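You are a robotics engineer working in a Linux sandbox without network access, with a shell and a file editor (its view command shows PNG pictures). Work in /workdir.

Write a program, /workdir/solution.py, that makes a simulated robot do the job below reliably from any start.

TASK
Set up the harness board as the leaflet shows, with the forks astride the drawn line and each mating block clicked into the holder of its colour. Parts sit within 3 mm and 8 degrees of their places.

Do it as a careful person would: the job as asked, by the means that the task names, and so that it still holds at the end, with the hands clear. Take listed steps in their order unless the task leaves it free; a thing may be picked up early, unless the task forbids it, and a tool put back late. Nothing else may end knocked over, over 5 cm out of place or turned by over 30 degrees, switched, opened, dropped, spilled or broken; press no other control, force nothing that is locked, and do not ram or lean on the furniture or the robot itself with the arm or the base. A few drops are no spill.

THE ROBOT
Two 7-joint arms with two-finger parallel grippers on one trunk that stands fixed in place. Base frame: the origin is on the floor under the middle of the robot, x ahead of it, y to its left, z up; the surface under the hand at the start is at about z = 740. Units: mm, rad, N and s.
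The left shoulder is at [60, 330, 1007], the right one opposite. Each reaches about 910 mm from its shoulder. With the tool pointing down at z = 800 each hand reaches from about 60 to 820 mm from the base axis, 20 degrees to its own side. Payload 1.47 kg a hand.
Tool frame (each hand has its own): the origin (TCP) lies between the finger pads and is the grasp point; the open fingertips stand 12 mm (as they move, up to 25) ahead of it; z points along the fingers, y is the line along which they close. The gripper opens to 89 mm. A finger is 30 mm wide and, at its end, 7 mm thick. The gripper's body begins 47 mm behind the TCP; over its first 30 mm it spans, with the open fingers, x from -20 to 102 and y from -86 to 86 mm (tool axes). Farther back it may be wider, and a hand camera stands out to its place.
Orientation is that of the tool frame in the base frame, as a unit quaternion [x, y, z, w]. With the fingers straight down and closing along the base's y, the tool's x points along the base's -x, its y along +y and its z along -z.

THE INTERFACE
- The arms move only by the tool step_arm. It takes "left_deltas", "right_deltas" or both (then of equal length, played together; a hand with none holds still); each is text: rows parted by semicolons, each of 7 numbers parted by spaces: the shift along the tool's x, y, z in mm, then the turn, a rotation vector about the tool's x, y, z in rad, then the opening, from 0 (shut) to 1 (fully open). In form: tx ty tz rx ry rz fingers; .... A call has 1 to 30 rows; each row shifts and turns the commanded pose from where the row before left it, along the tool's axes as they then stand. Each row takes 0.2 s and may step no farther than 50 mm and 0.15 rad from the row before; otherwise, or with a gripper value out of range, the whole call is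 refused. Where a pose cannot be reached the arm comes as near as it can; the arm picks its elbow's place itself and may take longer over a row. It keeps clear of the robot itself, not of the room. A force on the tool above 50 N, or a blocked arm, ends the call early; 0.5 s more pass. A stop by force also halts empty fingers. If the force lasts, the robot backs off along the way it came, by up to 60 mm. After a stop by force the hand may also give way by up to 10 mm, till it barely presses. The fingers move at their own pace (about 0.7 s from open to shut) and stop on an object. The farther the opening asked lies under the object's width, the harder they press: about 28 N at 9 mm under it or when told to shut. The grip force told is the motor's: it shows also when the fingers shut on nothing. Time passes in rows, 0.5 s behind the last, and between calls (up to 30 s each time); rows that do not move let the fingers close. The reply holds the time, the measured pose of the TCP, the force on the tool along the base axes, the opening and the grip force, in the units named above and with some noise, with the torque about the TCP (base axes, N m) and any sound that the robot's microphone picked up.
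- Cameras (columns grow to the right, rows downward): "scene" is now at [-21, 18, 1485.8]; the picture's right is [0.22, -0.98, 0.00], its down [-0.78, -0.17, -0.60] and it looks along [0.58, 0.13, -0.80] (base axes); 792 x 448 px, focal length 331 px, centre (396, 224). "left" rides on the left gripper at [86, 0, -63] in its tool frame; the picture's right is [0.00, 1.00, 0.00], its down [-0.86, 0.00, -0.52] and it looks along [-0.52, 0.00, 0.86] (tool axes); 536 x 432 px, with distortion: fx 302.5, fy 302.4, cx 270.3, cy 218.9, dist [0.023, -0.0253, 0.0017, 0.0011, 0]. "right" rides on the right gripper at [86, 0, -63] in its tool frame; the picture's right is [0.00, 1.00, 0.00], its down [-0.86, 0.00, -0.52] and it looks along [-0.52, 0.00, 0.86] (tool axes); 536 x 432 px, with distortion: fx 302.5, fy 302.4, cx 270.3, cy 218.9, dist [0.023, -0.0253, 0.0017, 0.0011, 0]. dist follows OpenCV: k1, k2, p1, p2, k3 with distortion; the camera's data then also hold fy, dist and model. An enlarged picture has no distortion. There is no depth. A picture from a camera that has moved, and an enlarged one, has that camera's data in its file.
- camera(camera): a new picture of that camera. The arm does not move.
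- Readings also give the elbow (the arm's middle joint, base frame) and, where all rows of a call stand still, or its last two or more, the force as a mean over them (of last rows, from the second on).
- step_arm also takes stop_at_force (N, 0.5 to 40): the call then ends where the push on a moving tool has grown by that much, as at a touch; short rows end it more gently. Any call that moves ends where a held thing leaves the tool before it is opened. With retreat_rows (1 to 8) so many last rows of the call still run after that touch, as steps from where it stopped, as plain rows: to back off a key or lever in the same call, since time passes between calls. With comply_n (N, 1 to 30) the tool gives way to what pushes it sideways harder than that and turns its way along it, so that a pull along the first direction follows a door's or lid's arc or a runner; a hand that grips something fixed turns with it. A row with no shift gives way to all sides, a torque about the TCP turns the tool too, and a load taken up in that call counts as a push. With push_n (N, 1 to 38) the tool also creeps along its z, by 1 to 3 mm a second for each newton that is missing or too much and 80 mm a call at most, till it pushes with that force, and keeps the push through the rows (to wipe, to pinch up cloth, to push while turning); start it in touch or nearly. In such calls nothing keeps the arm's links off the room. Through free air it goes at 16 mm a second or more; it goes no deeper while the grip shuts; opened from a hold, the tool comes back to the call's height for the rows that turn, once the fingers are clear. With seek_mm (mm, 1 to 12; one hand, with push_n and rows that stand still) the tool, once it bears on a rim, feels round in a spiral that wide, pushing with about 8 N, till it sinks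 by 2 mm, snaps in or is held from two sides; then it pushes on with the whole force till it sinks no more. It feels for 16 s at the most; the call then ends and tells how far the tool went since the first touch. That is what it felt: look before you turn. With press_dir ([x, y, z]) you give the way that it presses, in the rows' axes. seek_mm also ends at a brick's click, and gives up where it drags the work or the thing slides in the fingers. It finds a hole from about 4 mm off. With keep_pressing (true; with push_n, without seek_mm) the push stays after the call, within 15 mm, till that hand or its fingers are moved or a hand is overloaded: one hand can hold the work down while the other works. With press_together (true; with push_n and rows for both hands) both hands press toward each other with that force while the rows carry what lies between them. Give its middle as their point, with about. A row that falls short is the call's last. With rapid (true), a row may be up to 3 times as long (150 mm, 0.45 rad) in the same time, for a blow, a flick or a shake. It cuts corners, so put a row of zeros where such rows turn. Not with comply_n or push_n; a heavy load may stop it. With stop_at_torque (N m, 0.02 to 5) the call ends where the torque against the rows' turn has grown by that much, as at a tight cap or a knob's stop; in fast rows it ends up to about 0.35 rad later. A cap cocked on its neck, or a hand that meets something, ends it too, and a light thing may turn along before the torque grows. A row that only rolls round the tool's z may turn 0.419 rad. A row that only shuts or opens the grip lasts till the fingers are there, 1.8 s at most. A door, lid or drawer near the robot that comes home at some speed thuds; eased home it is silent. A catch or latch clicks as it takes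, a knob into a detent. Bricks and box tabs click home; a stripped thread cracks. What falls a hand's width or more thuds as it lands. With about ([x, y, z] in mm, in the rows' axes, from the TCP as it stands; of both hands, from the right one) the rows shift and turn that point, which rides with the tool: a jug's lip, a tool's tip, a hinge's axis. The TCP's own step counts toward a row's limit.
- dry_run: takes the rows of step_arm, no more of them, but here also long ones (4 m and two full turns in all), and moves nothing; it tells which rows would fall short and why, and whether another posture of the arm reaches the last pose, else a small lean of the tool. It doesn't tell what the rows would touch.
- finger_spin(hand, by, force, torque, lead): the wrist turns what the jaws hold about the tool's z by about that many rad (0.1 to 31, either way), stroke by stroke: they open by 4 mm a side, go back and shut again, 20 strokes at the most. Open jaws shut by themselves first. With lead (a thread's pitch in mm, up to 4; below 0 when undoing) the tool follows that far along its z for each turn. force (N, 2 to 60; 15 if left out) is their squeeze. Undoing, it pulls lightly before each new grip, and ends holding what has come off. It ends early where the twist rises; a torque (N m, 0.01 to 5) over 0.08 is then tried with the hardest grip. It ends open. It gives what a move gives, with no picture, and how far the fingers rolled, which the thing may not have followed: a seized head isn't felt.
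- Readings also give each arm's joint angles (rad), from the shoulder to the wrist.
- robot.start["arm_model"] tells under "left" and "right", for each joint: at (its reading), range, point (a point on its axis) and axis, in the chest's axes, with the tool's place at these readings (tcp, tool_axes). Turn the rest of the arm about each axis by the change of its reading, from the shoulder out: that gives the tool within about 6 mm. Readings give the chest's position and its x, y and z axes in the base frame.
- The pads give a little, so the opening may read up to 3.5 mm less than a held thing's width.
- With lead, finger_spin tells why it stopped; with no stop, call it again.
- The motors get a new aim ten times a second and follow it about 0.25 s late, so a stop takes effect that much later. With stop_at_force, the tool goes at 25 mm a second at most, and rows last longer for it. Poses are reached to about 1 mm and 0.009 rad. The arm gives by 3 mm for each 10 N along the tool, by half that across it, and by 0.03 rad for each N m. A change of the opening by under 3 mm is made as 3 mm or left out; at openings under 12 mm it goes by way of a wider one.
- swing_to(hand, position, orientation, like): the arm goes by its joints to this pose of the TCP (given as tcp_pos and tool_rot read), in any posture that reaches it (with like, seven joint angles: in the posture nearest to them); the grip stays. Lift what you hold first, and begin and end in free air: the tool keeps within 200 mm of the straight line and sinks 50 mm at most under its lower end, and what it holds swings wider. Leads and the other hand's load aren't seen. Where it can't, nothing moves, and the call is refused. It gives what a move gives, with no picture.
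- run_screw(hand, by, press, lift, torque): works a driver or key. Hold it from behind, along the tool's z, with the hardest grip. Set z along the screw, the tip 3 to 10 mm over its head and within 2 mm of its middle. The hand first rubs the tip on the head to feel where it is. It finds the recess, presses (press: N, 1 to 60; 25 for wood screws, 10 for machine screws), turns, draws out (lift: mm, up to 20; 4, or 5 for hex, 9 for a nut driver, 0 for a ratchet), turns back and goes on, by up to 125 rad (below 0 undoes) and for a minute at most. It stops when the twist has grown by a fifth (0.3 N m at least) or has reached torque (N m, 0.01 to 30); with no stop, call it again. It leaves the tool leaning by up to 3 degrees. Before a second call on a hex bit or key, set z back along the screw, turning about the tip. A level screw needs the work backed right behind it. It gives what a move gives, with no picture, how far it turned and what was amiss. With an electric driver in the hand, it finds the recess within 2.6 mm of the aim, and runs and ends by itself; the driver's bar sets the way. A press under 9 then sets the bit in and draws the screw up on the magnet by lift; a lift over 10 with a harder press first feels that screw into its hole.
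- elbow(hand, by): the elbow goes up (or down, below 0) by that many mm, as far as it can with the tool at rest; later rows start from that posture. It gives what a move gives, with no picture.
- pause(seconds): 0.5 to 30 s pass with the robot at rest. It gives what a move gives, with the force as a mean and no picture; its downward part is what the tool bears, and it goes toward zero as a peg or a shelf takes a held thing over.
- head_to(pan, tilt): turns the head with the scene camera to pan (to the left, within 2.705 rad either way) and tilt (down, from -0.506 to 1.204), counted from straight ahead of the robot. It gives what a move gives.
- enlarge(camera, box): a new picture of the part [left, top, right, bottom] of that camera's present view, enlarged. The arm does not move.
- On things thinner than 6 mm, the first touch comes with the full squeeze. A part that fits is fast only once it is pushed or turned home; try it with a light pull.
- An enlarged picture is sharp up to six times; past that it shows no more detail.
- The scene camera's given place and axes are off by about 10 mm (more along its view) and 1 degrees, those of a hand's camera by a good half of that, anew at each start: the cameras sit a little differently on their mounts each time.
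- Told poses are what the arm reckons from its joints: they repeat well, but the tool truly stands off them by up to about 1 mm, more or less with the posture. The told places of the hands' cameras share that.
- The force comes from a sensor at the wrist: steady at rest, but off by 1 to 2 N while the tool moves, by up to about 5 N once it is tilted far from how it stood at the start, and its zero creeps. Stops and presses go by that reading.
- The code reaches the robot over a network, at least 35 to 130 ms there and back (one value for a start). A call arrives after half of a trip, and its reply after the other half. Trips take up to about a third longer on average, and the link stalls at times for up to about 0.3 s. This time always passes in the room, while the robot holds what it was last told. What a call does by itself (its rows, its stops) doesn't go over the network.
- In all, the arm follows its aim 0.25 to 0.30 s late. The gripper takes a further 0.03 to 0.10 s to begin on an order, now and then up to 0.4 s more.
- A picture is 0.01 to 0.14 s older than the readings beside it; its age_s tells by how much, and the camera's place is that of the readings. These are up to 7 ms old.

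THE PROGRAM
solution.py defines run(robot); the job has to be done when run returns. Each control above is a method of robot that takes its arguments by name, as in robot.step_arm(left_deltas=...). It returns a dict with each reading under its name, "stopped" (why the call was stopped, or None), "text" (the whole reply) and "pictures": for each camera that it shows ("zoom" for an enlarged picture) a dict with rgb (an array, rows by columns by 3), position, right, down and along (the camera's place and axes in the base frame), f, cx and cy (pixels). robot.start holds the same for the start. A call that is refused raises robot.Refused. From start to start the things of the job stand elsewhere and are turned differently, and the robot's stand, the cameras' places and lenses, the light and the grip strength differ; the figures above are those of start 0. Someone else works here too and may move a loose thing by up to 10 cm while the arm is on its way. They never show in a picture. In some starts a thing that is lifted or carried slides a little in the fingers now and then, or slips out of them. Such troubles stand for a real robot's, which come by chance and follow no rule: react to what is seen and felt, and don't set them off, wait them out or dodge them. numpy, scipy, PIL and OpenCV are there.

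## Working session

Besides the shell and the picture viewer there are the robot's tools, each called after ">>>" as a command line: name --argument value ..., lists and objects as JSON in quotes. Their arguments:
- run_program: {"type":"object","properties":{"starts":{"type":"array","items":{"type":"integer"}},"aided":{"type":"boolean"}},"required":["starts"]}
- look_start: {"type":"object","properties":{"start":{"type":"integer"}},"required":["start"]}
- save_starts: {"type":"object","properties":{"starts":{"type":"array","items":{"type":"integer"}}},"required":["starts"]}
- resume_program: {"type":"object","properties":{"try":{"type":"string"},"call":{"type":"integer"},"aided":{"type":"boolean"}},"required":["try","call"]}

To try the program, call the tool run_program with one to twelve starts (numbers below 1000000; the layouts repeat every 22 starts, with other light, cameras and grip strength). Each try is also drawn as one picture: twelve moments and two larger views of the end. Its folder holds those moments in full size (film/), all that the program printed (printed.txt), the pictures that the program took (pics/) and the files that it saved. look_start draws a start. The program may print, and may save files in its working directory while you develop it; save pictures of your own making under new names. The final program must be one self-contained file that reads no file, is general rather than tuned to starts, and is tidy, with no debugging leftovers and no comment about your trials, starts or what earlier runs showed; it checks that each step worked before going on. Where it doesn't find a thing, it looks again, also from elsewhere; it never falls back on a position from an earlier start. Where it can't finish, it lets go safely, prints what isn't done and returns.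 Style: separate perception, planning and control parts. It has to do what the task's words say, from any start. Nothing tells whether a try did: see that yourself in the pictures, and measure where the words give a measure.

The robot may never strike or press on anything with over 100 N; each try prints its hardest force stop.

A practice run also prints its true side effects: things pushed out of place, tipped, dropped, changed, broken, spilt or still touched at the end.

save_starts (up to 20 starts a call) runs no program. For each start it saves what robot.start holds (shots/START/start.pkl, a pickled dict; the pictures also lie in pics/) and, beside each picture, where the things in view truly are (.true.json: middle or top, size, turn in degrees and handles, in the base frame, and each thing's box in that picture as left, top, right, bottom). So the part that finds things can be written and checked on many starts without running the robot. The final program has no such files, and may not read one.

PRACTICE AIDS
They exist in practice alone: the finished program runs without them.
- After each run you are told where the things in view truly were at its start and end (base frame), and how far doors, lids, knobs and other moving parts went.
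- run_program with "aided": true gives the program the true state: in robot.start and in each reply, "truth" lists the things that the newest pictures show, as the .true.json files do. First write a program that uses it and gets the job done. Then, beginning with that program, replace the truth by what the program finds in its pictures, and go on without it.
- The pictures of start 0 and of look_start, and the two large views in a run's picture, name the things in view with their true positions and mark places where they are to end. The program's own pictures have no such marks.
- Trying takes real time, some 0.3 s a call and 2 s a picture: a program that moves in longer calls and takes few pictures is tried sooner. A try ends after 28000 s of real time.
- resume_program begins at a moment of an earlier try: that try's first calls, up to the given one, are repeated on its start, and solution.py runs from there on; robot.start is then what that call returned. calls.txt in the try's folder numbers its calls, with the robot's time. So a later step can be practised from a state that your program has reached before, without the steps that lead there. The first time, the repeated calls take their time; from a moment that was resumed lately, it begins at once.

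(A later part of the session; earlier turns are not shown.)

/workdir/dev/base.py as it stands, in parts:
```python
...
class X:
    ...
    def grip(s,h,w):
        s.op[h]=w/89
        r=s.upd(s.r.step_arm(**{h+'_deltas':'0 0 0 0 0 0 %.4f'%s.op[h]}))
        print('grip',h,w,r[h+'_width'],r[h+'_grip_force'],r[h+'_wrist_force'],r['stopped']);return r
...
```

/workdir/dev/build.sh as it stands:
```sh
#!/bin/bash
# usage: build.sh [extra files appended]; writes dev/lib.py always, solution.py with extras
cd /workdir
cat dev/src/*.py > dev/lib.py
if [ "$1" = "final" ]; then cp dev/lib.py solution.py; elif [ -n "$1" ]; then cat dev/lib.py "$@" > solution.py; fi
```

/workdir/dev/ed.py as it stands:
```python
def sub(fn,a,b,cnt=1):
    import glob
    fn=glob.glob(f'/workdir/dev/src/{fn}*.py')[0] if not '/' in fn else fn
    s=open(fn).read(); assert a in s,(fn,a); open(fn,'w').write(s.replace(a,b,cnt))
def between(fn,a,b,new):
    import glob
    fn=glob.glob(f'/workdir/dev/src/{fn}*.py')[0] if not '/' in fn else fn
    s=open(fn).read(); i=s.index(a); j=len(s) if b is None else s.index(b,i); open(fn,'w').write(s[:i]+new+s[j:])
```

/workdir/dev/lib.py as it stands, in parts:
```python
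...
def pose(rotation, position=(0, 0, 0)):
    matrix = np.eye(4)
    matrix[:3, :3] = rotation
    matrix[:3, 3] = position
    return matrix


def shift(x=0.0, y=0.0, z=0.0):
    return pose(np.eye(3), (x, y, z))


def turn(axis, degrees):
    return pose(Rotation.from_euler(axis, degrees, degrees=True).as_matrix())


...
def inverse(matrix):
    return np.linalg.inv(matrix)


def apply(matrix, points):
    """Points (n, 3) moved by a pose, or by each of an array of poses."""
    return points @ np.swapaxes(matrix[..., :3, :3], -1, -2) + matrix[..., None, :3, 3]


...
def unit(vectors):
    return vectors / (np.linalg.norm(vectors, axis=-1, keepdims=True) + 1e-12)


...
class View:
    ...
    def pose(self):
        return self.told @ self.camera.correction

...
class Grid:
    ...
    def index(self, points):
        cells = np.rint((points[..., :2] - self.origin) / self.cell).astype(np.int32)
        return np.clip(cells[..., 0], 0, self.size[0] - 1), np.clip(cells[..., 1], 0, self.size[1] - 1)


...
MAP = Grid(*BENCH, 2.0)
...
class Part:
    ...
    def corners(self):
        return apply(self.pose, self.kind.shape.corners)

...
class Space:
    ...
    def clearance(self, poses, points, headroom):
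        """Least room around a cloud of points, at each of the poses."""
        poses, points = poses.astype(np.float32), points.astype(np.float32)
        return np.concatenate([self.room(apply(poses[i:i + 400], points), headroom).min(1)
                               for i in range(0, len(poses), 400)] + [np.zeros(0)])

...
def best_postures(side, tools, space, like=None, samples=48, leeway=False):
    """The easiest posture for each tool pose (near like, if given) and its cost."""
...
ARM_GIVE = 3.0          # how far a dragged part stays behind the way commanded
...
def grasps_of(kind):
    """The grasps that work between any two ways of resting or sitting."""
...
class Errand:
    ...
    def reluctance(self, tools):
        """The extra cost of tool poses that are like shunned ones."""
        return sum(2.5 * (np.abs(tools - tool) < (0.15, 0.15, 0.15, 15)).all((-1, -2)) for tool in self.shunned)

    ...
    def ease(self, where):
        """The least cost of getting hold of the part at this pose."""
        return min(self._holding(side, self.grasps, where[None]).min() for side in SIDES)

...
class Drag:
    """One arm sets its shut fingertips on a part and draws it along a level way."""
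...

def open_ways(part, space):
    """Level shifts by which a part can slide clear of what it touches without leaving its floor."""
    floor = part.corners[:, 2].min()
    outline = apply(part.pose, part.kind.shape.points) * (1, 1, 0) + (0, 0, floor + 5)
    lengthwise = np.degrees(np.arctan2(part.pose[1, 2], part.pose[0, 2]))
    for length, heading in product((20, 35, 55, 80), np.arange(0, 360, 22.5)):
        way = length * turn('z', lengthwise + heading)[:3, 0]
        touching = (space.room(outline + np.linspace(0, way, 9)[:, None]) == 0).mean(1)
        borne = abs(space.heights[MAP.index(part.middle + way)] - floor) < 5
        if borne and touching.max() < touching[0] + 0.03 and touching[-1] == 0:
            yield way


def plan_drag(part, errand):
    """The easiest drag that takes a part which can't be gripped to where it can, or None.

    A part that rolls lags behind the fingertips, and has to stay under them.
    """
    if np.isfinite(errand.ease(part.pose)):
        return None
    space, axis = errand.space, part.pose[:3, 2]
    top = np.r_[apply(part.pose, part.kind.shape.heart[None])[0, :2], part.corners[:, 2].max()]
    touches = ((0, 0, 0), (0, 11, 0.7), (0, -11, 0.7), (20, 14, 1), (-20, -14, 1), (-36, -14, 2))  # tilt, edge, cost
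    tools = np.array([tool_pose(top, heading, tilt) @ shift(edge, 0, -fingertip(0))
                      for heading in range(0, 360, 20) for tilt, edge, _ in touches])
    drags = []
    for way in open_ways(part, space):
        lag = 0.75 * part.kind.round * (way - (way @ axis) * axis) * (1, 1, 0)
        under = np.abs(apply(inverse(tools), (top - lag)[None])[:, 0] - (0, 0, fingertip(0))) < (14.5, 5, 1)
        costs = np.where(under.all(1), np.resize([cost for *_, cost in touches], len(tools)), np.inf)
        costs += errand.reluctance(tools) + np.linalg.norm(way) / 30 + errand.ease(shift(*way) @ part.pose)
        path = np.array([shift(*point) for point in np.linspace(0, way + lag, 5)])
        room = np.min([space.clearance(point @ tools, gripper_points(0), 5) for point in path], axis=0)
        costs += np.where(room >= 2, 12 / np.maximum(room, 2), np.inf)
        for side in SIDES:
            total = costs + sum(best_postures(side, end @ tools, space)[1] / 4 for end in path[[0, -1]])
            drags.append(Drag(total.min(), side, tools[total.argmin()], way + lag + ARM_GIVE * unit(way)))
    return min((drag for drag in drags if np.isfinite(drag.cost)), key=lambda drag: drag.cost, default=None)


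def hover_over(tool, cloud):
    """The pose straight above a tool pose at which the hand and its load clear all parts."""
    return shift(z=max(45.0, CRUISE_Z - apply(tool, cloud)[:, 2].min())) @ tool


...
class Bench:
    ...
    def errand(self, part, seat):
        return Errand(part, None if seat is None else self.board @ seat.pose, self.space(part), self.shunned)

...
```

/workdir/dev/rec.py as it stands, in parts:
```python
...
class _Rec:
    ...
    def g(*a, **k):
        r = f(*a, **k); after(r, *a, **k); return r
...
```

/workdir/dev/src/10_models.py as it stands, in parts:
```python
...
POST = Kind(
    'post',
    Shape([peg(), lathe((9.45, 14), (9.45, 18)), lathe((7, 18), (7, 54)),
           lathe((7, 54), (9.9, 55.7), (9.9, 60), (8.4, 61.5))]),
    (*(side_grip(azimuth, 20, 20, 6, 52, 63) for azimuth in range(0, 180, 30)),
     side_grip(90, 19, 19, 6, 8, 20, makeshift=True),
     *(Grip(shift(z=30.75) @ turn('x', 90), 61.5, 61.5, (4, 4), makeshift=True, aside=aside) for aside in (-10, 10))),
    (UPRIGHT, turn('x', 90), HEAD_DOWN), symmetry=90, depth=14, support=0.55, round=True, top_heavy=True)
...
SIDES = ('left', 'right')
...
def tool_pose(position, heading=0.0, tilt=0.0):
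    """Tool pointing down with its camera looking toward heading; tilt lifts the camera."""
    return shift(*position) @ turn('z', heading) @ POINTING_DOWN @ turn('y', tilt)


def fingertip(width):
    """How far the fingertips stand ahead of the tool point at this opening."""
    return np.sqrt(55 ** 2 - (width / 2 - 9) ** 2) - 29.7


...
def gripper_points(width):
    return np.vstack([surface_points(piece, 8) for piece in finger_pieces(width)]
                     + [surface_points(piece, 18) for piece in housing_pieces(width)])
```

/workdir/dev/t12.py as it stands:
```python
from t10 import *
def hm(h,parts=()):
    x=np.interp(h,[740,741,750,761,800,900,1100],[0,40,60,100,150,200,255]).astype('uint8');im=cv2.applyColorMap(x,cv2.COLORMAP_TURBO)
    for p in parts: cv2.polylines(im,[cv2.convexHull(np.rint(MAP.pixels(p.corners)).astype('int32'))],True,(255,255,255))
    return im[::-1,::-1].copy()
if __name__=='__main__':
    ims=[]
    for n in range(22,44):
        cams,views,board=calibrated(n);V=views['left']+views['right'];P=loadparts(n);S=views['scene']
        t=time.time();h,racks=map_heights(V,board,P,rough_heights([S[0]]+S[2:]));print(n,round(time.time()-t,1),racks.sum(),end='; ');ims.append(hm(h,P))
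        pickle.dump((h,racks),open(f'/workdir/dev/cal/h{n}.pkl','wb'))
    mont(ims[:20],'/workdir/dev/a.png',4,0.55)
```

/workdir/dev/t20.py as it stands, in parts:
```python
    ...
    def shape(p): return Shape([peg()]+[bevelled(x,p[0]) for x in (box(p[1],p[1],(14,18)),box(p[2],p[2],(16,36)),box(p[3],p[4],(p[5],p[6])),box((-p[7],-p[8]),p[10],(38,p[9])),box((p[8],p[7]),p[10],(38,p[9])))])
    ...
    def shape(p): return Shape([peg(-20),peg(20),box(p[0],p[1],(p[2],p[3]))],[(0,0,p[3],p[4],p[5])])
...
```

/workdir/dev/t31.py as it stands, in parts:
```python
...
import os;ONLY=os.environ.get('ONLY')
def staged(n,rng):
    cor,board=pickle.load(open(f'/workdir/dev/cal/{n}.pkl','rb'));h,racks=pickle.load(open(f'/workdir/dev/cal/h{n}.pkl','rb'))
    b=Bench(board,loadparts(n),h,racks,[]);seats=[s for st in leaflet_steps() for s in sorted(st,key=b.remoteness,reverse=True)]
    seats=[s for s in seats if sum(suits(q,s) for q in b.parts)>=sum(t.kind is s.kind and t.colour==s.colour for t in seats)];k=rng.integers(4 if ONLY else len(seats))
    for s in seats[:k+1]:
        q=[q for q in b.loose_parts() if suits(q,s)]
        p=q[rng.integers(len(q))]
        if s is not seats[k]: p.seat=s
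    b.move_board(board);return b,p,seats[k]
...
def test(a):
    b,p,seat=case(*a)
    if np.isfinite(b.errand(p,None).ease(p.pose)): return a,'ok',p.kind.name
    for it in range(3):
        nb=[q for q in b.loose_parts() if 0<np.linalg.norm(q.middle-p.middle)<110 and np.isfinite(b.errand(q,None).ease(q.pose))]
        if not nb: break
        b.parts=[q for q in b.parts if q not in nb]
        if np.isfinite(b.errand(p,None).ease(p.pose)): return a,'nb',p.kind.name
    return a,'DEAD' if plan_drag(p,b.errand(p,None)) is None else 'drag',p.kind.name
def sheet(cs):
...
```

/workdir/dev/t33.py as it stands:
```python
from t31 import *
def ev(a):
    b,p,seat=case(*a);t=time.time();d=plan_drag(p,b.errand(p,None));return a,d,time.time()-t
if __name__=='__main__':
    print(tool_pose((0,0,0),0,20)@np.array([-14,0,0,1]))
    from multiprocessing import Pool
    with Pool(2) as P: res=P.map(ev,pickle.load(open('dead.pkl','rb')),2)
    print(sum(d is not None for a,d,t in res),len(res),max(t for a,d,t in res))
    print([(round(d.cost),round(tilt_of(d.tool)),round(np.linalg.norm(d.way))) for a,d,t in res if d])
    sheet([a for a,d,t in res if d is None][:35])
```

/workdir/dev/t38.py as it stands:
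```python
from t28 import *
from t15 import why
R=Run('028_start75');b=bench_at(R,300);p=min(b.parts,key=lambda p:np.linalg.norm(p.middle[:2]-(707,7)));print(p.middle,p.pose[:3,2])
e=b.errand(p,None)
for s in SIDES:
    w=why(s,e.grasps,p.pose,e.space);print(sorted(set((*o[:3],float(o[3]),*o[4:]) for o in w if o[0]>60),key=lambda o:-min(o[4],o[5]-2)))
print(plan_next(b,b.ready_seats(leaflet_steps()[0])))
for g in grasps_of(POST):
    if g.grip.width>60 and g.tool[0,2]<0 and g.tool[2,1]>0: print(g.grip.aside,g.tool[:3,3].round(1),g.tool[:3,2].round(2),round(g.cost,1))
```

```bash
cd /workdir/dev; export OMP_NUM_THREADS=1 OPENBLAS_NUM_THREADS=1; python - <<'E'
from ed import *
sub('10',"(4, 4), makeshift=True, aside=aside) for aside in (-10, 10)","(6, 3), makeshift=True, aside=aside) for aside in (-12, 12)")
between('44',"def open_ways","def hover_over",'''def open_ways(part, space):
    """Level shifts by which a part can slide without leaving its floor, and the room that it gains by each."""
    floor = part.corners[:, 2].min()
    outline = apply(part.pose, part.kind.shape.points) * (1, 1, 0) + (0, 0, floor + 5)
    lengthwise = np.degrees(np.arctan2(part.pose[1, 2], part.pose[0, 2]))
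    for length, heading in product((7, 20, 35, 55, 80), np.arange(0, 360, 22.5)):
        way = length * turn('z', lengthwise + heading)[:3, 0]
        room = np.minimum(space.room(outline + np.linspace(0, way, 9)[:, None]), 25)
        touching = (room == 0).mean(1)
        borne = abs(space.heights[MAP.index(part.middle + way)] - floor) < 5
        if borne and touching.max() < touching[0] + 0.03 and touching[-1] == 0:
            yield way, room[-1].mean() - room[0].mean()


def plan_drag(part, errand):
    """The easiest drag that takes a part which can't be gripped to where it can, or at least has more room; or None.

    A part that rolls lags behind the fingertips, and has to stay under them.
    """
    if np.isfinite(errand.ease(part.pose)):
        return None
    space, axis = errand.space, part.pose[:3, 2]
    top = np.r_[apply(part.pose, part.kind.shape.heart[None])[0, :2], part.corners[:, 2].max()]
    touches = ((0, 0, 0), (0, 11, 0.7), (0, -11, 0.7), (20, 14, 1), (-20, -14, 1), (-36, -14, 2))  # tilt, edge, cost
    tools = np.array([tool_pose(top, heading, tilt) @ shift(edge, 0, -fingertip(0))
                      for heading in range(0, 360, 15) for tilt, edge, _ in touches])
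    drags = []
    for way, gain in open_ways(part, space):
        lag = 0.75 * part.kind.round * (way - (way @ axis) * axis) * (1, 1, 0)
        under = np.abs(apply(inverse(tools), (top - lag)[None])[:, 0] - (0, 0, fingertip(0))) < (14.5, 6, 2)
        costs = np.where(under.all(1), np.resize([cost for *_, cost in touches], len(tools)), np.inf)
        costs += errand.reluctance(tools) + np.linalg.norm(way) / 30
        costs += min(errand.ease(shift(*way) @ part.pose), 20 - gain / 2 if gain > 1.5 else np.inf)
        path = np.array([shift(*point) for point in np.linspace(0, way + lag, 5)])
        room = np.min([space.clearance(point @ tools, gripper_points(0), 5) for point in path], axis=0)
        costs += np.where(room >= 1, 8 / np.maximum(room, 1), np.inf)
        for side in SIDES:
            total = costs + sum(best_postures(side, end @ tools, space)[1] / 4 for end in path[[0, -1]])
            drags.append(Drag(total.min(), side, tools[total.argmin()], way + lag + ARM_GIVE * unit(way)))
    return min((drag for drag in drags if np.isfinite(drag.cost)), key=lambda drag: drag.cost, default=None)


''')
E
./build.sh dev/rec.py; python t38.py | cut -c1-500 | head -22; ONLY=1 python t33.py | sed -n 2,3p
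```

```text
[706.33   7.44 749.73] [0.09 1.   0.  ]
[(61.5, 0, -5, inf, 1, 5), (61.5, 13, -5, inf, 0, 39), (61.5, 26, -5, inf, 0, 13), (61.5, 13, 175, 0.1, 0, 1), (61.5, 26, 174, 0.0, 0, 0), (61.5, 0, 175, 1.2, 0, 0), (61.5, -39, -6, 0.2, 0, 0), (61.5, -39, 175, inf, 0, 0), (61.5, 0, -5, 1.3, 0, 0), (61.5, 39, 174, 0.2, 0, 0), (61.5, -26, -6, 0.0, 0, 0), (61.5, 0, 175, inf, 1, 0), (61.5, -26, 175, inf, 0, 0), (61.5, -13, 175, inf, 0, 0), (61.5, -13, -5, 0.1, 0, 0), (61.5, 39, -5, inf, 0, 0)]
[(61.5, 0, -5, inf, 1, 5), (61.5, 13, -5, inf, 0, 39), (61.5, 26, -5, inf, 0, 13), (61.5, 13, 175, 0.2, 0, 1), (61.5, 26, 174, 0.0, 0, 0), (61.5, -39, -6, 0.2, 0, 0), (61.5, -39, 175, inf, 0, 0), (61.5, 0, -5, inf, 0, 0), (61.5, 0, 175, inf, 0, 0), (61.5, -13, -5, 0.2, 0, 0), (61.5, 39, 174, 0.2, 0, 0), (61.5, -26, -6, 0.0, 0, 0), (61.5, 0, 175, inf, 1, 0), (61.5, -26, 175, inf, 0, 0), (61.5, -13, 175, inf, 0, 0), (61.5, 39, -5, inf, 0, 0)]
Drag(cost=np.float64(20.843858058114815), side='left', tool=array([[  0.  ,   1.  ,  -0.  , 706.83],
       [  0.94,  -0.  ,  -0.34,   7.91],
       [ -0.34,   0.  ,  -0.94, 787.58],
       [  0.  ,   0.  ,   0.  ,   1.  ]]), way=array([15.18, -1.44,  0.  ]))
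-12 [19.5 -2.8 30.8] [-0.78  0.62 -0.  ] 5.5
-12 [19.2  1.9 30.8] [-0.9   0.43 -0.  ] 5.4
-12 [17.3  6.3 30.8] [-0.97  0.22 -0.  ] 5.2
-12 [14.  12.  30.7] [-1.  0. -0.] 5.1
-12 [17.3 -6.3 30.8] [-0.97 -0.22  0.  ] 5.5
-12 [19.2 -1.9 30.8] [-0.9  -0.43  0.  ] 5.6
-12 [19.5  2.8 30.8] [-0.78 -0.62  0.  ] 5.7
12 [19.5 -2.8 30.8] [-0.78  0.62 -0.  ] 5.7
12 [19.2  1.9 30.8] [-0.9   0.43 -0.  ] 5.6
12 [17.3  6.3 30.8] [-0.97  0.22 -0.  ] 5.5
12 [ 14.  -12.   30.8] [-1.  0. -0.] 5.1
12 [17.3 -6.3 30.8] [-0.97 -0.22  0.  ] 5.2
12 [19.2 -1.9 30.8] [-0.9  -0.43  0.  ] 5.4
12 [19.5  2.8 30.8] [-0.78 -0.62  0.  ] 5.5
2 6 6.31716513633728
[(20, 20, 58), (8, -36, 15)]
```

```bash
cd /workdir/dev; export OMP_NUM_THREADS=1 OPENBLAS_NUM_THREADS=1; python - <<'E'
from ed import *
sub('/workdir/dev/t31.py',"""    return a,'DEAD' if plan_drag(p,b.errand(p,None)) is None else 'drag',p.kind.name""","""    for k in range(1,5):
        d=plan_drag(p,b.errand(p,None))
        if d is None: break
        w=d.way-ARM_GIVE*unit(d.way);ax=p.pose[:3,2]
        if p.kind.round: w=(w@ax)*ax+(w-(w@ax)*ax)/1.75
        p.pose=shift(*w)@p.pose
        if np.isfinite(b.errand(p,None).ease(p.pose)): return a,f'drag{k}',p.kind.name
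    return a,'DEAD',p.kind.name""")
sub('/workdir/dev/t31.py',"def staged","""if os.environ.get('NOEND'):
    import lib;_g=[g for g in grasps_of(POST) if g.grip.width<60];_f=lib.grasps_of;lib.grasps_of=lambda k:_g if k is POST else _f(k)
def staged""")
E
ONLY=1 python t31.py 24; NOEND=1 ONLY=1 python t31.py 24
```

```text
Counter({('post', 'ok'): 485, ('post', 'drag1'): 19, ('post', 'nb'): 16, ('post', 'DEAD'): 7, ('post', 'drag2'): 1})
Counter({('post', 'ok'): 448, ('post', 'drag1'): 33, ('post', 'DEAD'): 19, ('post', 'nb'): 18, ('post', 'drag2'): 8, ('post', 'drag4'): 1, ('post', 'drag3'): 1})
```

View /workdir/dev/a.png

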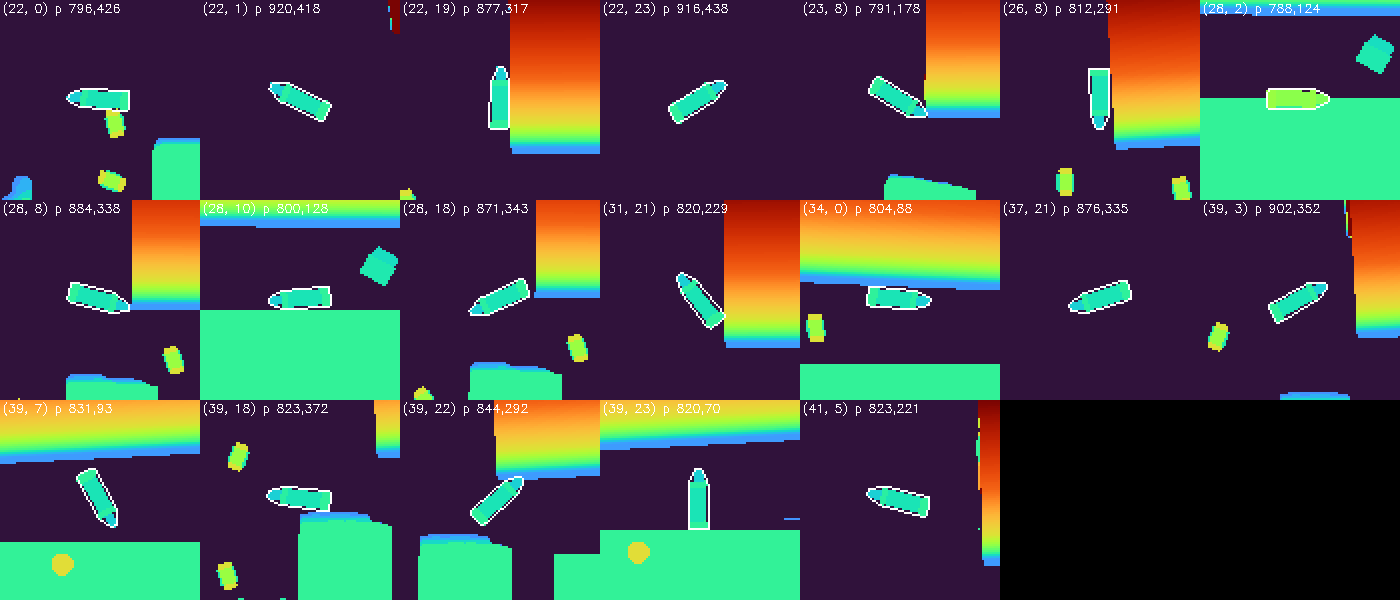

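>>> resume_program --try "028_start75" --call 225 --aided true

```text
start 75: the program ran to its end; ended at 2113 s after 937 calls; force stops 0; side effects: none; picture: runs/029_start75/film.png
truly, at the start (base frame, mm): harness board middle [593.0, 7.0, 750.0], turned -89.0 degrees; wire fork middle [408.0, 145.0, 771.0], turned 159.0 degrees; wire fork middle [659.0, 344.0, 771.0], turned -74.0 degrees; wire fork middle [357.0, 113.0, 771.0], turned 150.0 degrees; wire fork middle [411.0, 24.0, 771.0], turned -63.0 degrees; wire fork middle [559.0, 327.0, 771.0], turned 48.0 degrees; corner post middle [439.0, -79.0, 770.0], turned 100.0 degrees; corner post middle [790.0, 242.0, 770.0], turned -89.0 degrees; corner post middle [714.0, 325.0, 770.0], turned -96.0 degrees; corner post middle [734.0, 91.0, 770.0], turned 10.0 degrees; green holder middle [411.0, -198.0, 755.0], turned 167.0 degrees; red holder middle [544.0, -354.0, 755.0], turned 102.0 degrees; blue holder middle [617.0, -369.0, 755.0], turned -9.0 degrees; green mating block middle [770.0, -340.0, 749.0], turned -125.0 degrees; red mating block middle [734.0, 6.0, 749.0], turned 80.0 degrees; blue mating block middle [446.0, -134.0, 749.0], turned -114.0 degrees
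truly, at the end (base frame, mm): harness board middle [594.0, 7.0, 750.0], turned -89.0 degrees; wire fork middle [591.0, 87.0, 777.0], turned 1.0 degrees; wire fork middle [594.0, 7.0, 777.0], turned 1.0 degrees; wire fork middle [554.0, -34.0, 777.0], turned -89.0 degrees; wire fork middle [636.0, -72.0, 777.0], turned -178.0 degrees; wire fork middle [633.0, 48.0, 777.0], turned 92.0 degrees; corner post middle [672.0, 49.0, 776.0], turned 1.0 degrees; corner post middle [593.0, 47.0, 776.0], turned 94.0 degrees; corner post middle [670.0, 128.0, 776.0], turned 91.0 degrees; corner post middle [595.0, -33.0, 776.0], turned -91.0 degrees; green holder middle [515.0, -55.0, 761.0], turned -89.0 degrees; red holder middle [571.0, 126.0, 761.0], turned -179.0 degrees; blue holder middle [657.0, -112.0, 761.0], turned -179.0 degrees; green mating block middle [515.0, -55.0, 780.0], turned -89.0 degrees; red mating block middle [571.0, 126.0, 780.0], turned -179.0 degrees; blue mating block middle [657.0, -112.0, 780.0], turned -179.0 degrees
Setback: no post can be taken.
Setback: no post can be taken.
Setback: the left arm was stopped on its way.
The board is set up.
calls 935 real 2041 in robot 1587
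```

```bash
cd /workdir && ls dev/src && wc -l dev/src/* && cat dev/sg.sh dev/lg.sh dev/build.sh && ls runs 2>/dev/null | tail -5; ls | head -50
```

```text
00_head.py
10_models.py
15_kin.py
20_vision.py
22_board.py
24_parts.py
26_map.py
28_closeup.py
40_space.py
44_grasps.py
48_bench.py
60_control.py
70_job.py
   144 dev/src/00_head.py
   186 dev/src/10_models.py
    66 dev/src/15_kin.py
   312 dev/src/20_vision.py
   104 dev/src/22_board.py
   205 dev/src/24_parts.py
   108 dev/src/26_map.py
   165 dev/src/28_closeup.py
   142 dev/src/40_space.py
   310 dev/src/44_grasps.py
   133 dev/src/48_bench.py
   203 dev/src/60_control.py
   335 dev/src/70_job.py
  2413 total
#!/bin/bash
/workdir/dev/lg.sh "$@" | grep -v " rest \| seat \| grip \|home .*True\| held .*sup 0.[789]" | sed 's/; the commanded pose is now the measured one//' | cut -c1-150
#!/bin/bash
grep -v "as much as was asked" /workdir/runs/$1/log.txt | sed 's/array//g; s/  */ /g; s/\[ /[/g; s/ at column / /; s/, row /,/' | awk -F'[][]' -v a=${2:-0} -v b=${3:-99999} '$2>=a && $2<=b'
#!/bin/bash
# usage: build.sh [extra files appended]; writes dev/lib.py always, solution.py with extras
cd /workdir
cat dev/src/*.py > dev/lib.py
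if [ "$1" = "final" ]; then cp dev/lib.py solution.py; elif [ -n "$1" ]; then cat dev/lib.py "$@" > solution.py; fi
028_start72
028_start73
028_start74
028_start75
029_start75
dev
pics
runs
shots
solution.py
start0
```

```bash
cd /workdir && cat dev/src/70_job.py
```

```text
# ======================================================================
# The job
# ======================================================================

PARKED = {side: tool_pose((230, 520 * SIGN[side], 1080)) for side in SIDES}
MOST_SETBACKS = 20
MOST_MOVES = 90
SAG = 0.8       # how far the tool goes on after a gentle touch
# Shifts along the line of sight and turns that are tried in turn when a part misses its seat.
DITHERS = ((0, 0), (0, 0), (0, 5), (1.8, 0), (0, -5), (-1.8, 0), (3.5, 0), (-3.5, 0))


def board_stations(side, board):
    """What the hand's camera is to look at, as (target, distance, heading, tilt)."""
    ahead = bearing(side, board[:3, 3])
    return [(board[:3, 3], distance, ahead + SIGN[side] * heading, tilt)
            for distance, heading, tilt in ((260, 70, 10), (300, 0, -5), (260, -70, 10), (280, -130, 25))]


def survey_stations(side, board, round_):
    """Stations that cover an arm's half of the bench; they differ from round to round."""
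    random = np.random.default_rng(round_)
    stations = []
    for x, y, heading, tilt in ((450, 430, -45, 0), (600, 430, -90, 15), (750, 150, -45, 0), (330, 0, 90, 0),
                                (330, 250, 135, 0), (600, 300, 135, 0), (750, 300, 135, 15)):
        x, y, heading = (x, y, heading) + min(round_, 1) * random.uniform(-1, 1, 3) * (50, 50, 30)
        stations.append((np.array([x, y * SIGN[side], TABLE_Z]), 400, heading * SIGN[side], tilt))
    return stations[:3] + board_stations(side, board) + stations[3:]


class Job:
    def __init__(self, robot):
        self.head = Head(robot)
        self.arms = {side: Arm(robot, side) for side in SIDES}
        self.rough = np.full(MAP.size, 900, np.float32)
        self.bench = None
        self.surveys = self.moves = 0
        self.dead_ends = Counter()
        self.aim = None
        self.shunned = []

    # ---- Looking over the bench

    @property
    def busy_arm(self):
        return next((arm for arm in self.arms.values() if arm.hold is not None), None)

    @property
    def held(self):
        return [arm.hold.part for arm in self.arms.values() if arm.hold is not None]

    def space(self):
        return Space(self.rough) if self.bench is None else self.bench.space(*self.held)

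    def park(self, *sides):
        for side in sides:
            if apart(self.arms[side].tool, PARKED[side])[0] > 10:
                self.arms[side].travel(PARKED[side], self.space())

    def overview(self):
        """The board's rough pose and rough heights, from the head."""
        for pan in (0.0, 0.3, -0.3):
            self.head.turn_to(pan, 0.92)
            wide = self.head.look()
            board, share = match_board(wide)
            if share > 0.35:
                halves = [self.head.look_closely(box((250, 950), y, (740, 800))) for y in ((-620, 20), (-20, 620))]
                return board, rough_heights([wide] + halves)
        raise Setback('the board is not in sight')

    def tour(self, arm, stations, space):
        """The views from those of the stations that the arm can get to."""
        views = []
        for station in stations:
            tool = plan_viewpoint(arm.side, arm.camera.mount, *station, space, arm.cloud)
            if tool is not None and arm.route_to(tool, space) is not None:
                arm.travel(tool, space)
                views.append(arm.look())
        arm.travel(PARKED[arm.side], space)
        return views

    def survey(self):
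        """Find the board, the parts and what else stands on the bench."""
        self.park(*SIDES)
        near, self.rough = self.overview()
        space, round_ = Space(self.rough), self.surveys
        self.surveys += 1
        views = [view for side, arm in self.arms.items()
                 for view in self.tour(arm, survey_stations(side, near, round_), space)]
        board = locate_board(views, near, [arm.camera for arm in self.arms.values() if self.bench is None])
        if board is None:
            raise Setback('the views of the board disagree')
        seated = self.bench.still_seated(board, views) if self.bench else []
        loose = find_parts(views, board, parts_besides(seated + self.held), seated)
        heights, racks = map_heights(views, board, seated + loose, self.rough)
        self.bench = Bench(board, seated + loose + self.held, heights, racks, self.shunned)
        self.bench.adopt_those_in_place(loose)

    def look_for_changes(self, arm):
        """Take a picture and make sure that what it shows is still where it was."""
        view, bench = arm.look(), self.bench
        gone = [part for part in bench.parts if part not in self.held and is_gone(part, view)]
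        if gone or wood_is_gone(view, bench.board, bench.racks):
            raise Setback('something on the bench has moved')

    def inspect(self):
        """Look at the board from several sides and make sure that all parts are still in it."""
        bench = self.bench
        self.park(*SIDES)
        arm = self.arms['left' if bench.board[1, 3] > 0 else 'right']
        views = self.tour(arm, board_stations(arm.side, bench.board), self.space())
        board = locate_board(views, bench.board)
        if board is None or len(bench.still_seated(board, views)) < len(bench.parts) - len(bench.loose_parts()):
            raise Setback('the board is not as it was left')

    # ---- Taking a part

    def reach_for(self, side, tool, opening):
        """Bring one empty hand over a tool pose, with the other out of the way; returns its arm."""
        arm = self.arms[side]
        self.park(*set(SIDES) - {side})
        self.aim = tool
        arm.set_opening(opening)
        arm.hover(tool, self.space())
        self.look_for_changes(arm)
        return arm

    def free(self, drag):
        """Draw a part out of a tight place and see where it ends up."""
        arm = self.reach_for(drag.side, drag.tool, 0)
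        arm.approach(shift(z=6) @ drag.tool)
        arm.feel_down(shift(z=-8) @ drag.tool, 3)
        arm.wipe(drag.way, 4)
        arm.rise()
        self.shunned.append(drag.tool)
        self.survey()

    def take(self, fetch):
        part, seat, move = fetch.part, fetch.seat, fetch.move
        for _ in range(4):
            arm = self.reach_for(move.side, part.pose @ move.grasp.tool, move.grasp.opening + FINGER_PLAY)
            where = sight_resting(part, self.bench.parts, arm.look_at(part))
            if where is None:
                raise Setback(f'a {part.kind.name} is not where it was')
            part.pose = where
            move = self.bench.errand(part, seat).from_above(where, arm.side, self.aim)
            if move is None:
                raise Setback(f'a {part.kind.name} cannot be taken as it lies')
            if move.side == arm.side and is_near(where @ move.grasp.tool, self.aim):
                return self.grasp(arm, Hold(part, move.grasp, seat, where @ move.grasp.tool))
        raise Setback(f'no grasp suits a {part.kind.name}')

    def grasp(self, arm, hold):
        part, grip, tool = hold.part, hold.grasp.grip, hold.picked_at
        room = room_for_hand(grip, tool[None], self.bench.space(part))[0]
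        arm.set_opening(hold.grasp.opening + min(FINGER_PLAY, room - 2))
        arm.approach(hover_over(tool, arm.cloud))
        arm.approach(shift(z=6) @ tool)
        arm.approach(tool)
        arm.set_opening(grip.width - 12)
        arm.hold = hold
        if not arm.grips(grip):
            raise Setback(f'the fingers missed a {part.kind.name}')
        arm.rise()
        self.sight_load(arm, arm.look_at(part), grip.edge_on)

    def sight_load(self, arm, view, keep_distance):
        """Measure how the part sits in the fingers; its distance from the camera may be better known already."""
        part, grip = arm.hold.part, arm.hold.grasp.grip
        where = sight_held(part, grip, view) if arm.grips(grip) else None
        if where is None:
            raise BadHold(f'a {part.kind.name} has slipped')
        arm.find_load_at(as_far_as(part.pose, where, view.eye) if keep_distance else where)

    # ---- Putting it down or in

    def put(self, arm):
        hold = arm.hold
        move = self.bench.errand(hold.part, hold.seat).from_hand(arm.side, hold.grasp)
        if move is None:
            raise BadHold(f'there is no way on with a {hold.part.kind.name}')
        if not move.final and hold.seat is not None:
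            self.shunned.append(hold.picked_at)
        self.aim = move.goal @ hold.grasp.tool
        arm.hover(self.aim, self.space())
        self.look_for_changes(arm)
        if move.final:
            self.insert(arm, move.goal)
        else:
            self.set_down(arm, move.goal)

    def set_down(self, arm, goal):
        hold = arm.hold
        self.sight_load(arm, arm.look_at(hold.part), hold.grasp.grip.edge_on)
        tool = goal @ hold.grasp.tool
        arm.approach(hover_over(tool, arm.cloud))
        arm.approach(shift(z=6) @ tool)
        arm.feel_down(shift(z=-5) @ tool, 3)
        arm.let_go()
        hold.part.pose = goal
        arm.rise()

    def insert(self, arm, goal):
        hold = arm.hold
        part, seat, depth = hold.part, hold.seat, hold.part.kind.depth
        height = self.bench.height_in_sight(part, goal, (goal @ hold.grasp.tool @ arm.camera.mount)[:3, 3])
        for attempt, (farther, spin) in enumerate(DITHERS):
            arm.approach(shift(z=height) @ goal @ hold.grasp.tool)
            view = arm.look_closely(apply(goal, box(45, 45, (depth, height + 36))))
            self.sight_load(arm, view, attempt > 0 or hold.grasp.grip.edge_on)
            goal = self.sight_goal(arm, goal, view)
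            eye = apply(inverse(arm.tool), view.eye[None])
            aside = farther * unit((goal[:3, 3] - view.eye) * (1, 1, 0))
            short = self.push_in(arm, shift(*aside) @ goal @ turn('z', spin) @ hold.grasp.tool)
            if arm.snapped if part.kind is BLOCK else short < depth / 2:
                return self.leave_in_seat(arm, goal)
            if short > depth - 6:
                arm.find_load_at(as_felt(part.pose, apply(arm.tool, eye)[0], short - depth))
        self.bench.doubt_holder(seat)
        raise BadHold(f'the {seat.name} does not go in')

    def sight_goal(self, arm, goal, view):
        """The pose of the seat, turned as the load is, from a close view or else from a wider one."""
        part, seat = arm.hold.part, arm.hold.seat
        where = sight_seat(seat, self.bench.board, view, self.bench.parts)
        if where is None:
            where = sight_seat(seat, self.bench.board, arm.look_closely(apply(goal, box(85, 85, 0))), self.bench.parts)
        if where is None:
            self.bench.doubt_holder(seat)
            raise Setback(f'the place of the {seat.name} is not in sight')
        return min(where @ symmetric_turns(part.kind), key=lambda turned: apart(turned, part.pose)[1])

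    def push_in(self, arm, tool):
        """Lower the load to its seat, the more firmly the farther it enters; returns how far above it the load ends."""
        kind = arm.hold.part.kind
        arm.approach(shift(z=kind.depth + 5) @ tool)
        short = arm.feel_down(shift(z=-4) @ tool, 5) - 4 + SAG
        if short > (kind.depth - 3 if kind is BLOCK else 2.5):
            short = arm.feel_down(shift(z=-6) @ tool, 12) - 6 + SAG
        if kind is BLOCK and short < kind.depth - 3:
            for force in (30, 38):
                if not arm.snapped:
                    arm.feel_down(shift(z=-20) @ tool, force)
        return short

    def leave_in_seat(self, arm, goal):
        """Let go and, unless a snap has told so, make sure by sight that the part is home."""
        part, seat = arm.hold.part, arm.hold.seat
        arm.let_go()
        part.pose = goal
        arm.rise()
        if part.kind is not BLOCK and not is_home(part, self.bench.parts, arm.look_at(part)):
            raise Setback(f'the {seat.name} does not stand right')
        part.seat = seat

    # ---- Setbacks

    def back_off(self, keep_load):
        """Get the hands clear of the bench; a load is kept through one setback at most."""
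        for arm in self.arms.values():
            if arm.hold is not None and not arm.grips(arm.hold.grasp.grip):
                self.bench.parts.remove(arm.hold.part)
                arm.let_go()
            arm.rise()
            if arm.hold is not None:
                arm.hold.setbacks += 1
                if arm.hold.setbacks > 1 or not keep_load:
                    self.put_aside(arm)

    def put_aside(self, arm):
        """Put the load on a free part of the table or, failing that, on whatever is under it."""
        move = self.bench.errand(arm.hold.part, None).from_hand(arm.side, arm.hold.grasp)
        if move is not None and arm.hold.setbacks < 4:
            arm.hover(move.goal @ arm.hold.grasp.tool, self.space())
        height = apply(arm.tool, arm.cloud)[:, 2].min() - TABLE_Z
        if not arm.move(shift(z=15 - height) @ arm.tool, 3, stop_at_force=5):
            arm.feel_down(shift(z=-25) @ arm.tool, 3)
        arm.let_go()
        arm.rise()

    # ---- The whole

    def work_toward(self, seats):
        """Make one move toward filling these seats; tells whether there was one."""
        plan = None if self.busy_arm else plan_next(self.bench, seats)
        if isinstance(plan, Drag):
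            self.free(plan)
        elif plan is not None:
            self.take(plan)
        elif self.busy_arm is None:
            return False
        if self.busy_arm:
            self.put(self.busy_arm)
        self.aim = None
        return True

    def assemble(self):
        """Work through the leaflet; a step is left unfinished only after several fresh looks."""
        for step in leaflet_steps():
            kind = step[0].kind
            while (seats := self.bench.ready_seats(step)) and self.moves < MOST_MOVES:
                self.moves += 1
                if not self.work_toward(seats):
                    self.dead_ends[kind] += 1
                    if self.dead_ends[kind] > 3:
                        break
                    raise Setback(f'no {kind.name} can be taken')

    def carry_out(self, troubles):
        """Do the job, looking over the bench anew after each setback, and end with the hands clear."""
        keep_load = True
        for rounds_left in range(MOST_SETBACKS, -4, -1):
            try:
                self.back_off(keep_load and rounds_left > 0)
                if rounds_left > 0:
                    self.survey()
                    self.assemble()
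                    self.inspect()
                return self.park(*SIDES)
            except troubles as trouble:
                print(f'Setback: {trouble}.')
                keep_load = not isinstance(trouble, BadHold)
                if self.aim is not None:
                    self.shunned.append(self.aim)
                self.aim = None


def run(robot):
    job = Job(robot)
    job.carry_out((Setback, robot.Refused, ValueError))
    seats = sum(leaflet_steps(), [])
    undone = job.bench.open_seats(seats) if job.bench else seats
    print('Not done: ' + '; '.join(seat.name for seat in undone) + '.' if undone else 'The board is set up.')
```

```bash
cd /workdir && dev/sg.sh 029_start75 | head -90; cat runs/029_start75/printed.txt | head -20
```

```text
[61] SURVEY [592.7 7. 760. 0. 0. -88.6] 15 parts, 12 loose
[61] PLAN none
[61] SETBACK no post can be taken
[122] SURVEY [592.9 7.1 760. 0. 0. -88.6] 15 parts, 12 loose
[122] PLAN none
[122] SETBACK no post can be taken
[183] SURVEY [592.9 7. 760. 0. 0. -88.6] 15 parts, 12 loose
[183] PLAN drag left [712.1 12.8 787.7] tilt 20 [7.5 82.7 0. ] cost 8.8
[190] feel 3 left 5.0
[254] SURVEY [592.8 7.1 760. 0. 0. -88.6] 15 parts, 12 loose
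[254] PLAN drag left [721.3 69.5 784.4] tilt -0 [7.4 8. 0. ] cost 5.7
[261] feel 3 left 7.0
[325] SURVEY [592.9 6.9 760. 0. 0. -88.6] 15 parts, 12 loose
[325] PLAN drag left [718.4 59.3 787.7] tilt 20 [11.4 6. 0. ] cost 4.3
[332] feel 3 left 5.2
[396] SURVEY [592.7 7.1 760. 0. 0. -88.5] 15 parts, 12 loose
[396] PLAN drag left [720.3 77.8 784.4] tilt -0 [16.5 19.7 0. ] cost 3.7
[403] feel 3 left 5.0
[469] SURVEY [592.8 7.1 760. 0. 0. -88.6] 15 parts, 12 loose
[469] PLAN post [737.5 73.6 749.9] post 2,2 left w 61.5 tilt -13>-13 [375. 405.8 749.9] cost 15.6
[489] feel 3 left 4.6
[491] PLAN post [375. 375. 749.8] post 2,2 left w 20 tilt 64>-26 final cost 4.1
[510] PUSH post w 20 tilt -37 short 0.7 False
[513] PLAN fork [558. 325.8 770.9] fork 2,1 left w 26 tilt 0>-0 final cost 0.9
[531] PUSH fork w 26 tilt -2 short 0.2 False
[534] PLAN fork [410.3 24.5 770.9] fork 5,1 right w 26 tilt 0>0 final cost 0.9
[556] PUSH fork w 26 tilt 0 short 0.4 False
[559] PLAN fork [658.2 342.8 770.9] fork 3,2 left w 26 tilt -0>0 final cost 0.9
[580] PUSH fork w 26 tilt 1 short 1.1 False
[583] PLAN fork [406.7 144.1 770.9] fork 1,2 left w 26 tilt 0>-0 final cost 1.0
[602] PUSH fork w 26 tilt 1 short 0.8 False
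[605] PLAN fork [355.6 113.7 770.9] fork 4,3 right w 26 tilt -0>0 final cost 0.9
[626] PUSH fork w 26 tilt 0 short 0.7 False
[629] PLAN holder [617.5 -368.3 754.9] blue holder 6,0.5 right w 56 tilt 0>0 final cost 1.3
[647] PUSH holder w 56 tilt -0 short 0.6 False
[650] PLAN holder [544.9 -354.3 755. ] red holder 0,2.5 right w 56 tilt 0>0 final cost 1.0
[669] feel 12 left 5.2
[669] PUSH holder w 56 tilt 1 short 0.0 False
[672] PLAN holder [410.5 -197.7 754.9] green holder 4.5,4 left w 56 tilt 0>-0 final cost 1.0
[694] PUSH holder w 56 tilt 0 short 0.8 False
[697] PLAN block [445.3 -134.1 748.8] blue block 6,0.5 left w 28 tilt -0>0 [367.5 -212.1 748.9] cost 8.5
[716] feel 3 left 4.6
[718] PLAN block [375. -225. 748.9] blue block 6,0.5 right w 28 tilt 64>-26 final cost 4.7
[741] feel 30 left 19.8
[741] PUSH block w 28 tilt -26 short 2.3 True
[743] PLAN block [300.4 -120.8 748.8] red block 0,2.5 left w 28 tilt 0>-0 [375. 134.9 748.9] cost 8.7
[759] reply stopped (left hand): the held thing left the tool; the commanded pose is now the measured ['heard: thud']
[759] SETBACK the left arm was stopped on its way
[822] SURVEY [592.8 7.1 760. 0. 0. -88.5] 15 parts, 2 loose
[822] PLAN block [289.7 -102.1 754.9] red block 0,2.5 right w 28 tilt -26>64 [375. -254.9 748.9] cost 11.4
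[838] held block (([375.4, -239.8, 841.2]), ([0. , 0. , -0.1, -0.5, 0. , 0. ])) sup 1.00 
[841] feel 3 left 5.0
[843] PLAN block [375. -240. 748.9] red block 0,2.5 left w 28 tilt 64>-26 final cost 4.6
[866] feel 30 left 19.9
[866] PUSH block w 28 tilt -26 short 2.3 True
[868] PLAN block [771.3 -340.2 748.8] green block 4.5,4 right w 28 tilt -26>64 [285. -60. 740.] cost 6.0
[882] held block (([770.9, -340.9, 841. ]), ([-0.1, 0.9, -0.7, -0.5, -0. , -0.2])) sup 1.00 
[890] feel 3 left 4.3
[892] PLAN block [285. -60. 755.] green block 4.5,4 left w 28 tilt 0>0 final cost 0.9
[914] feel 30 left 19.2
[914] PUSH block w 28 tilt -1 short 2.1 True
Setback: no post can be taken.
Setback: no post can be taken.
Setback: the left arm was stopped on its way.
The board is set up.
calls 935 real 2041 in robot 1587
```

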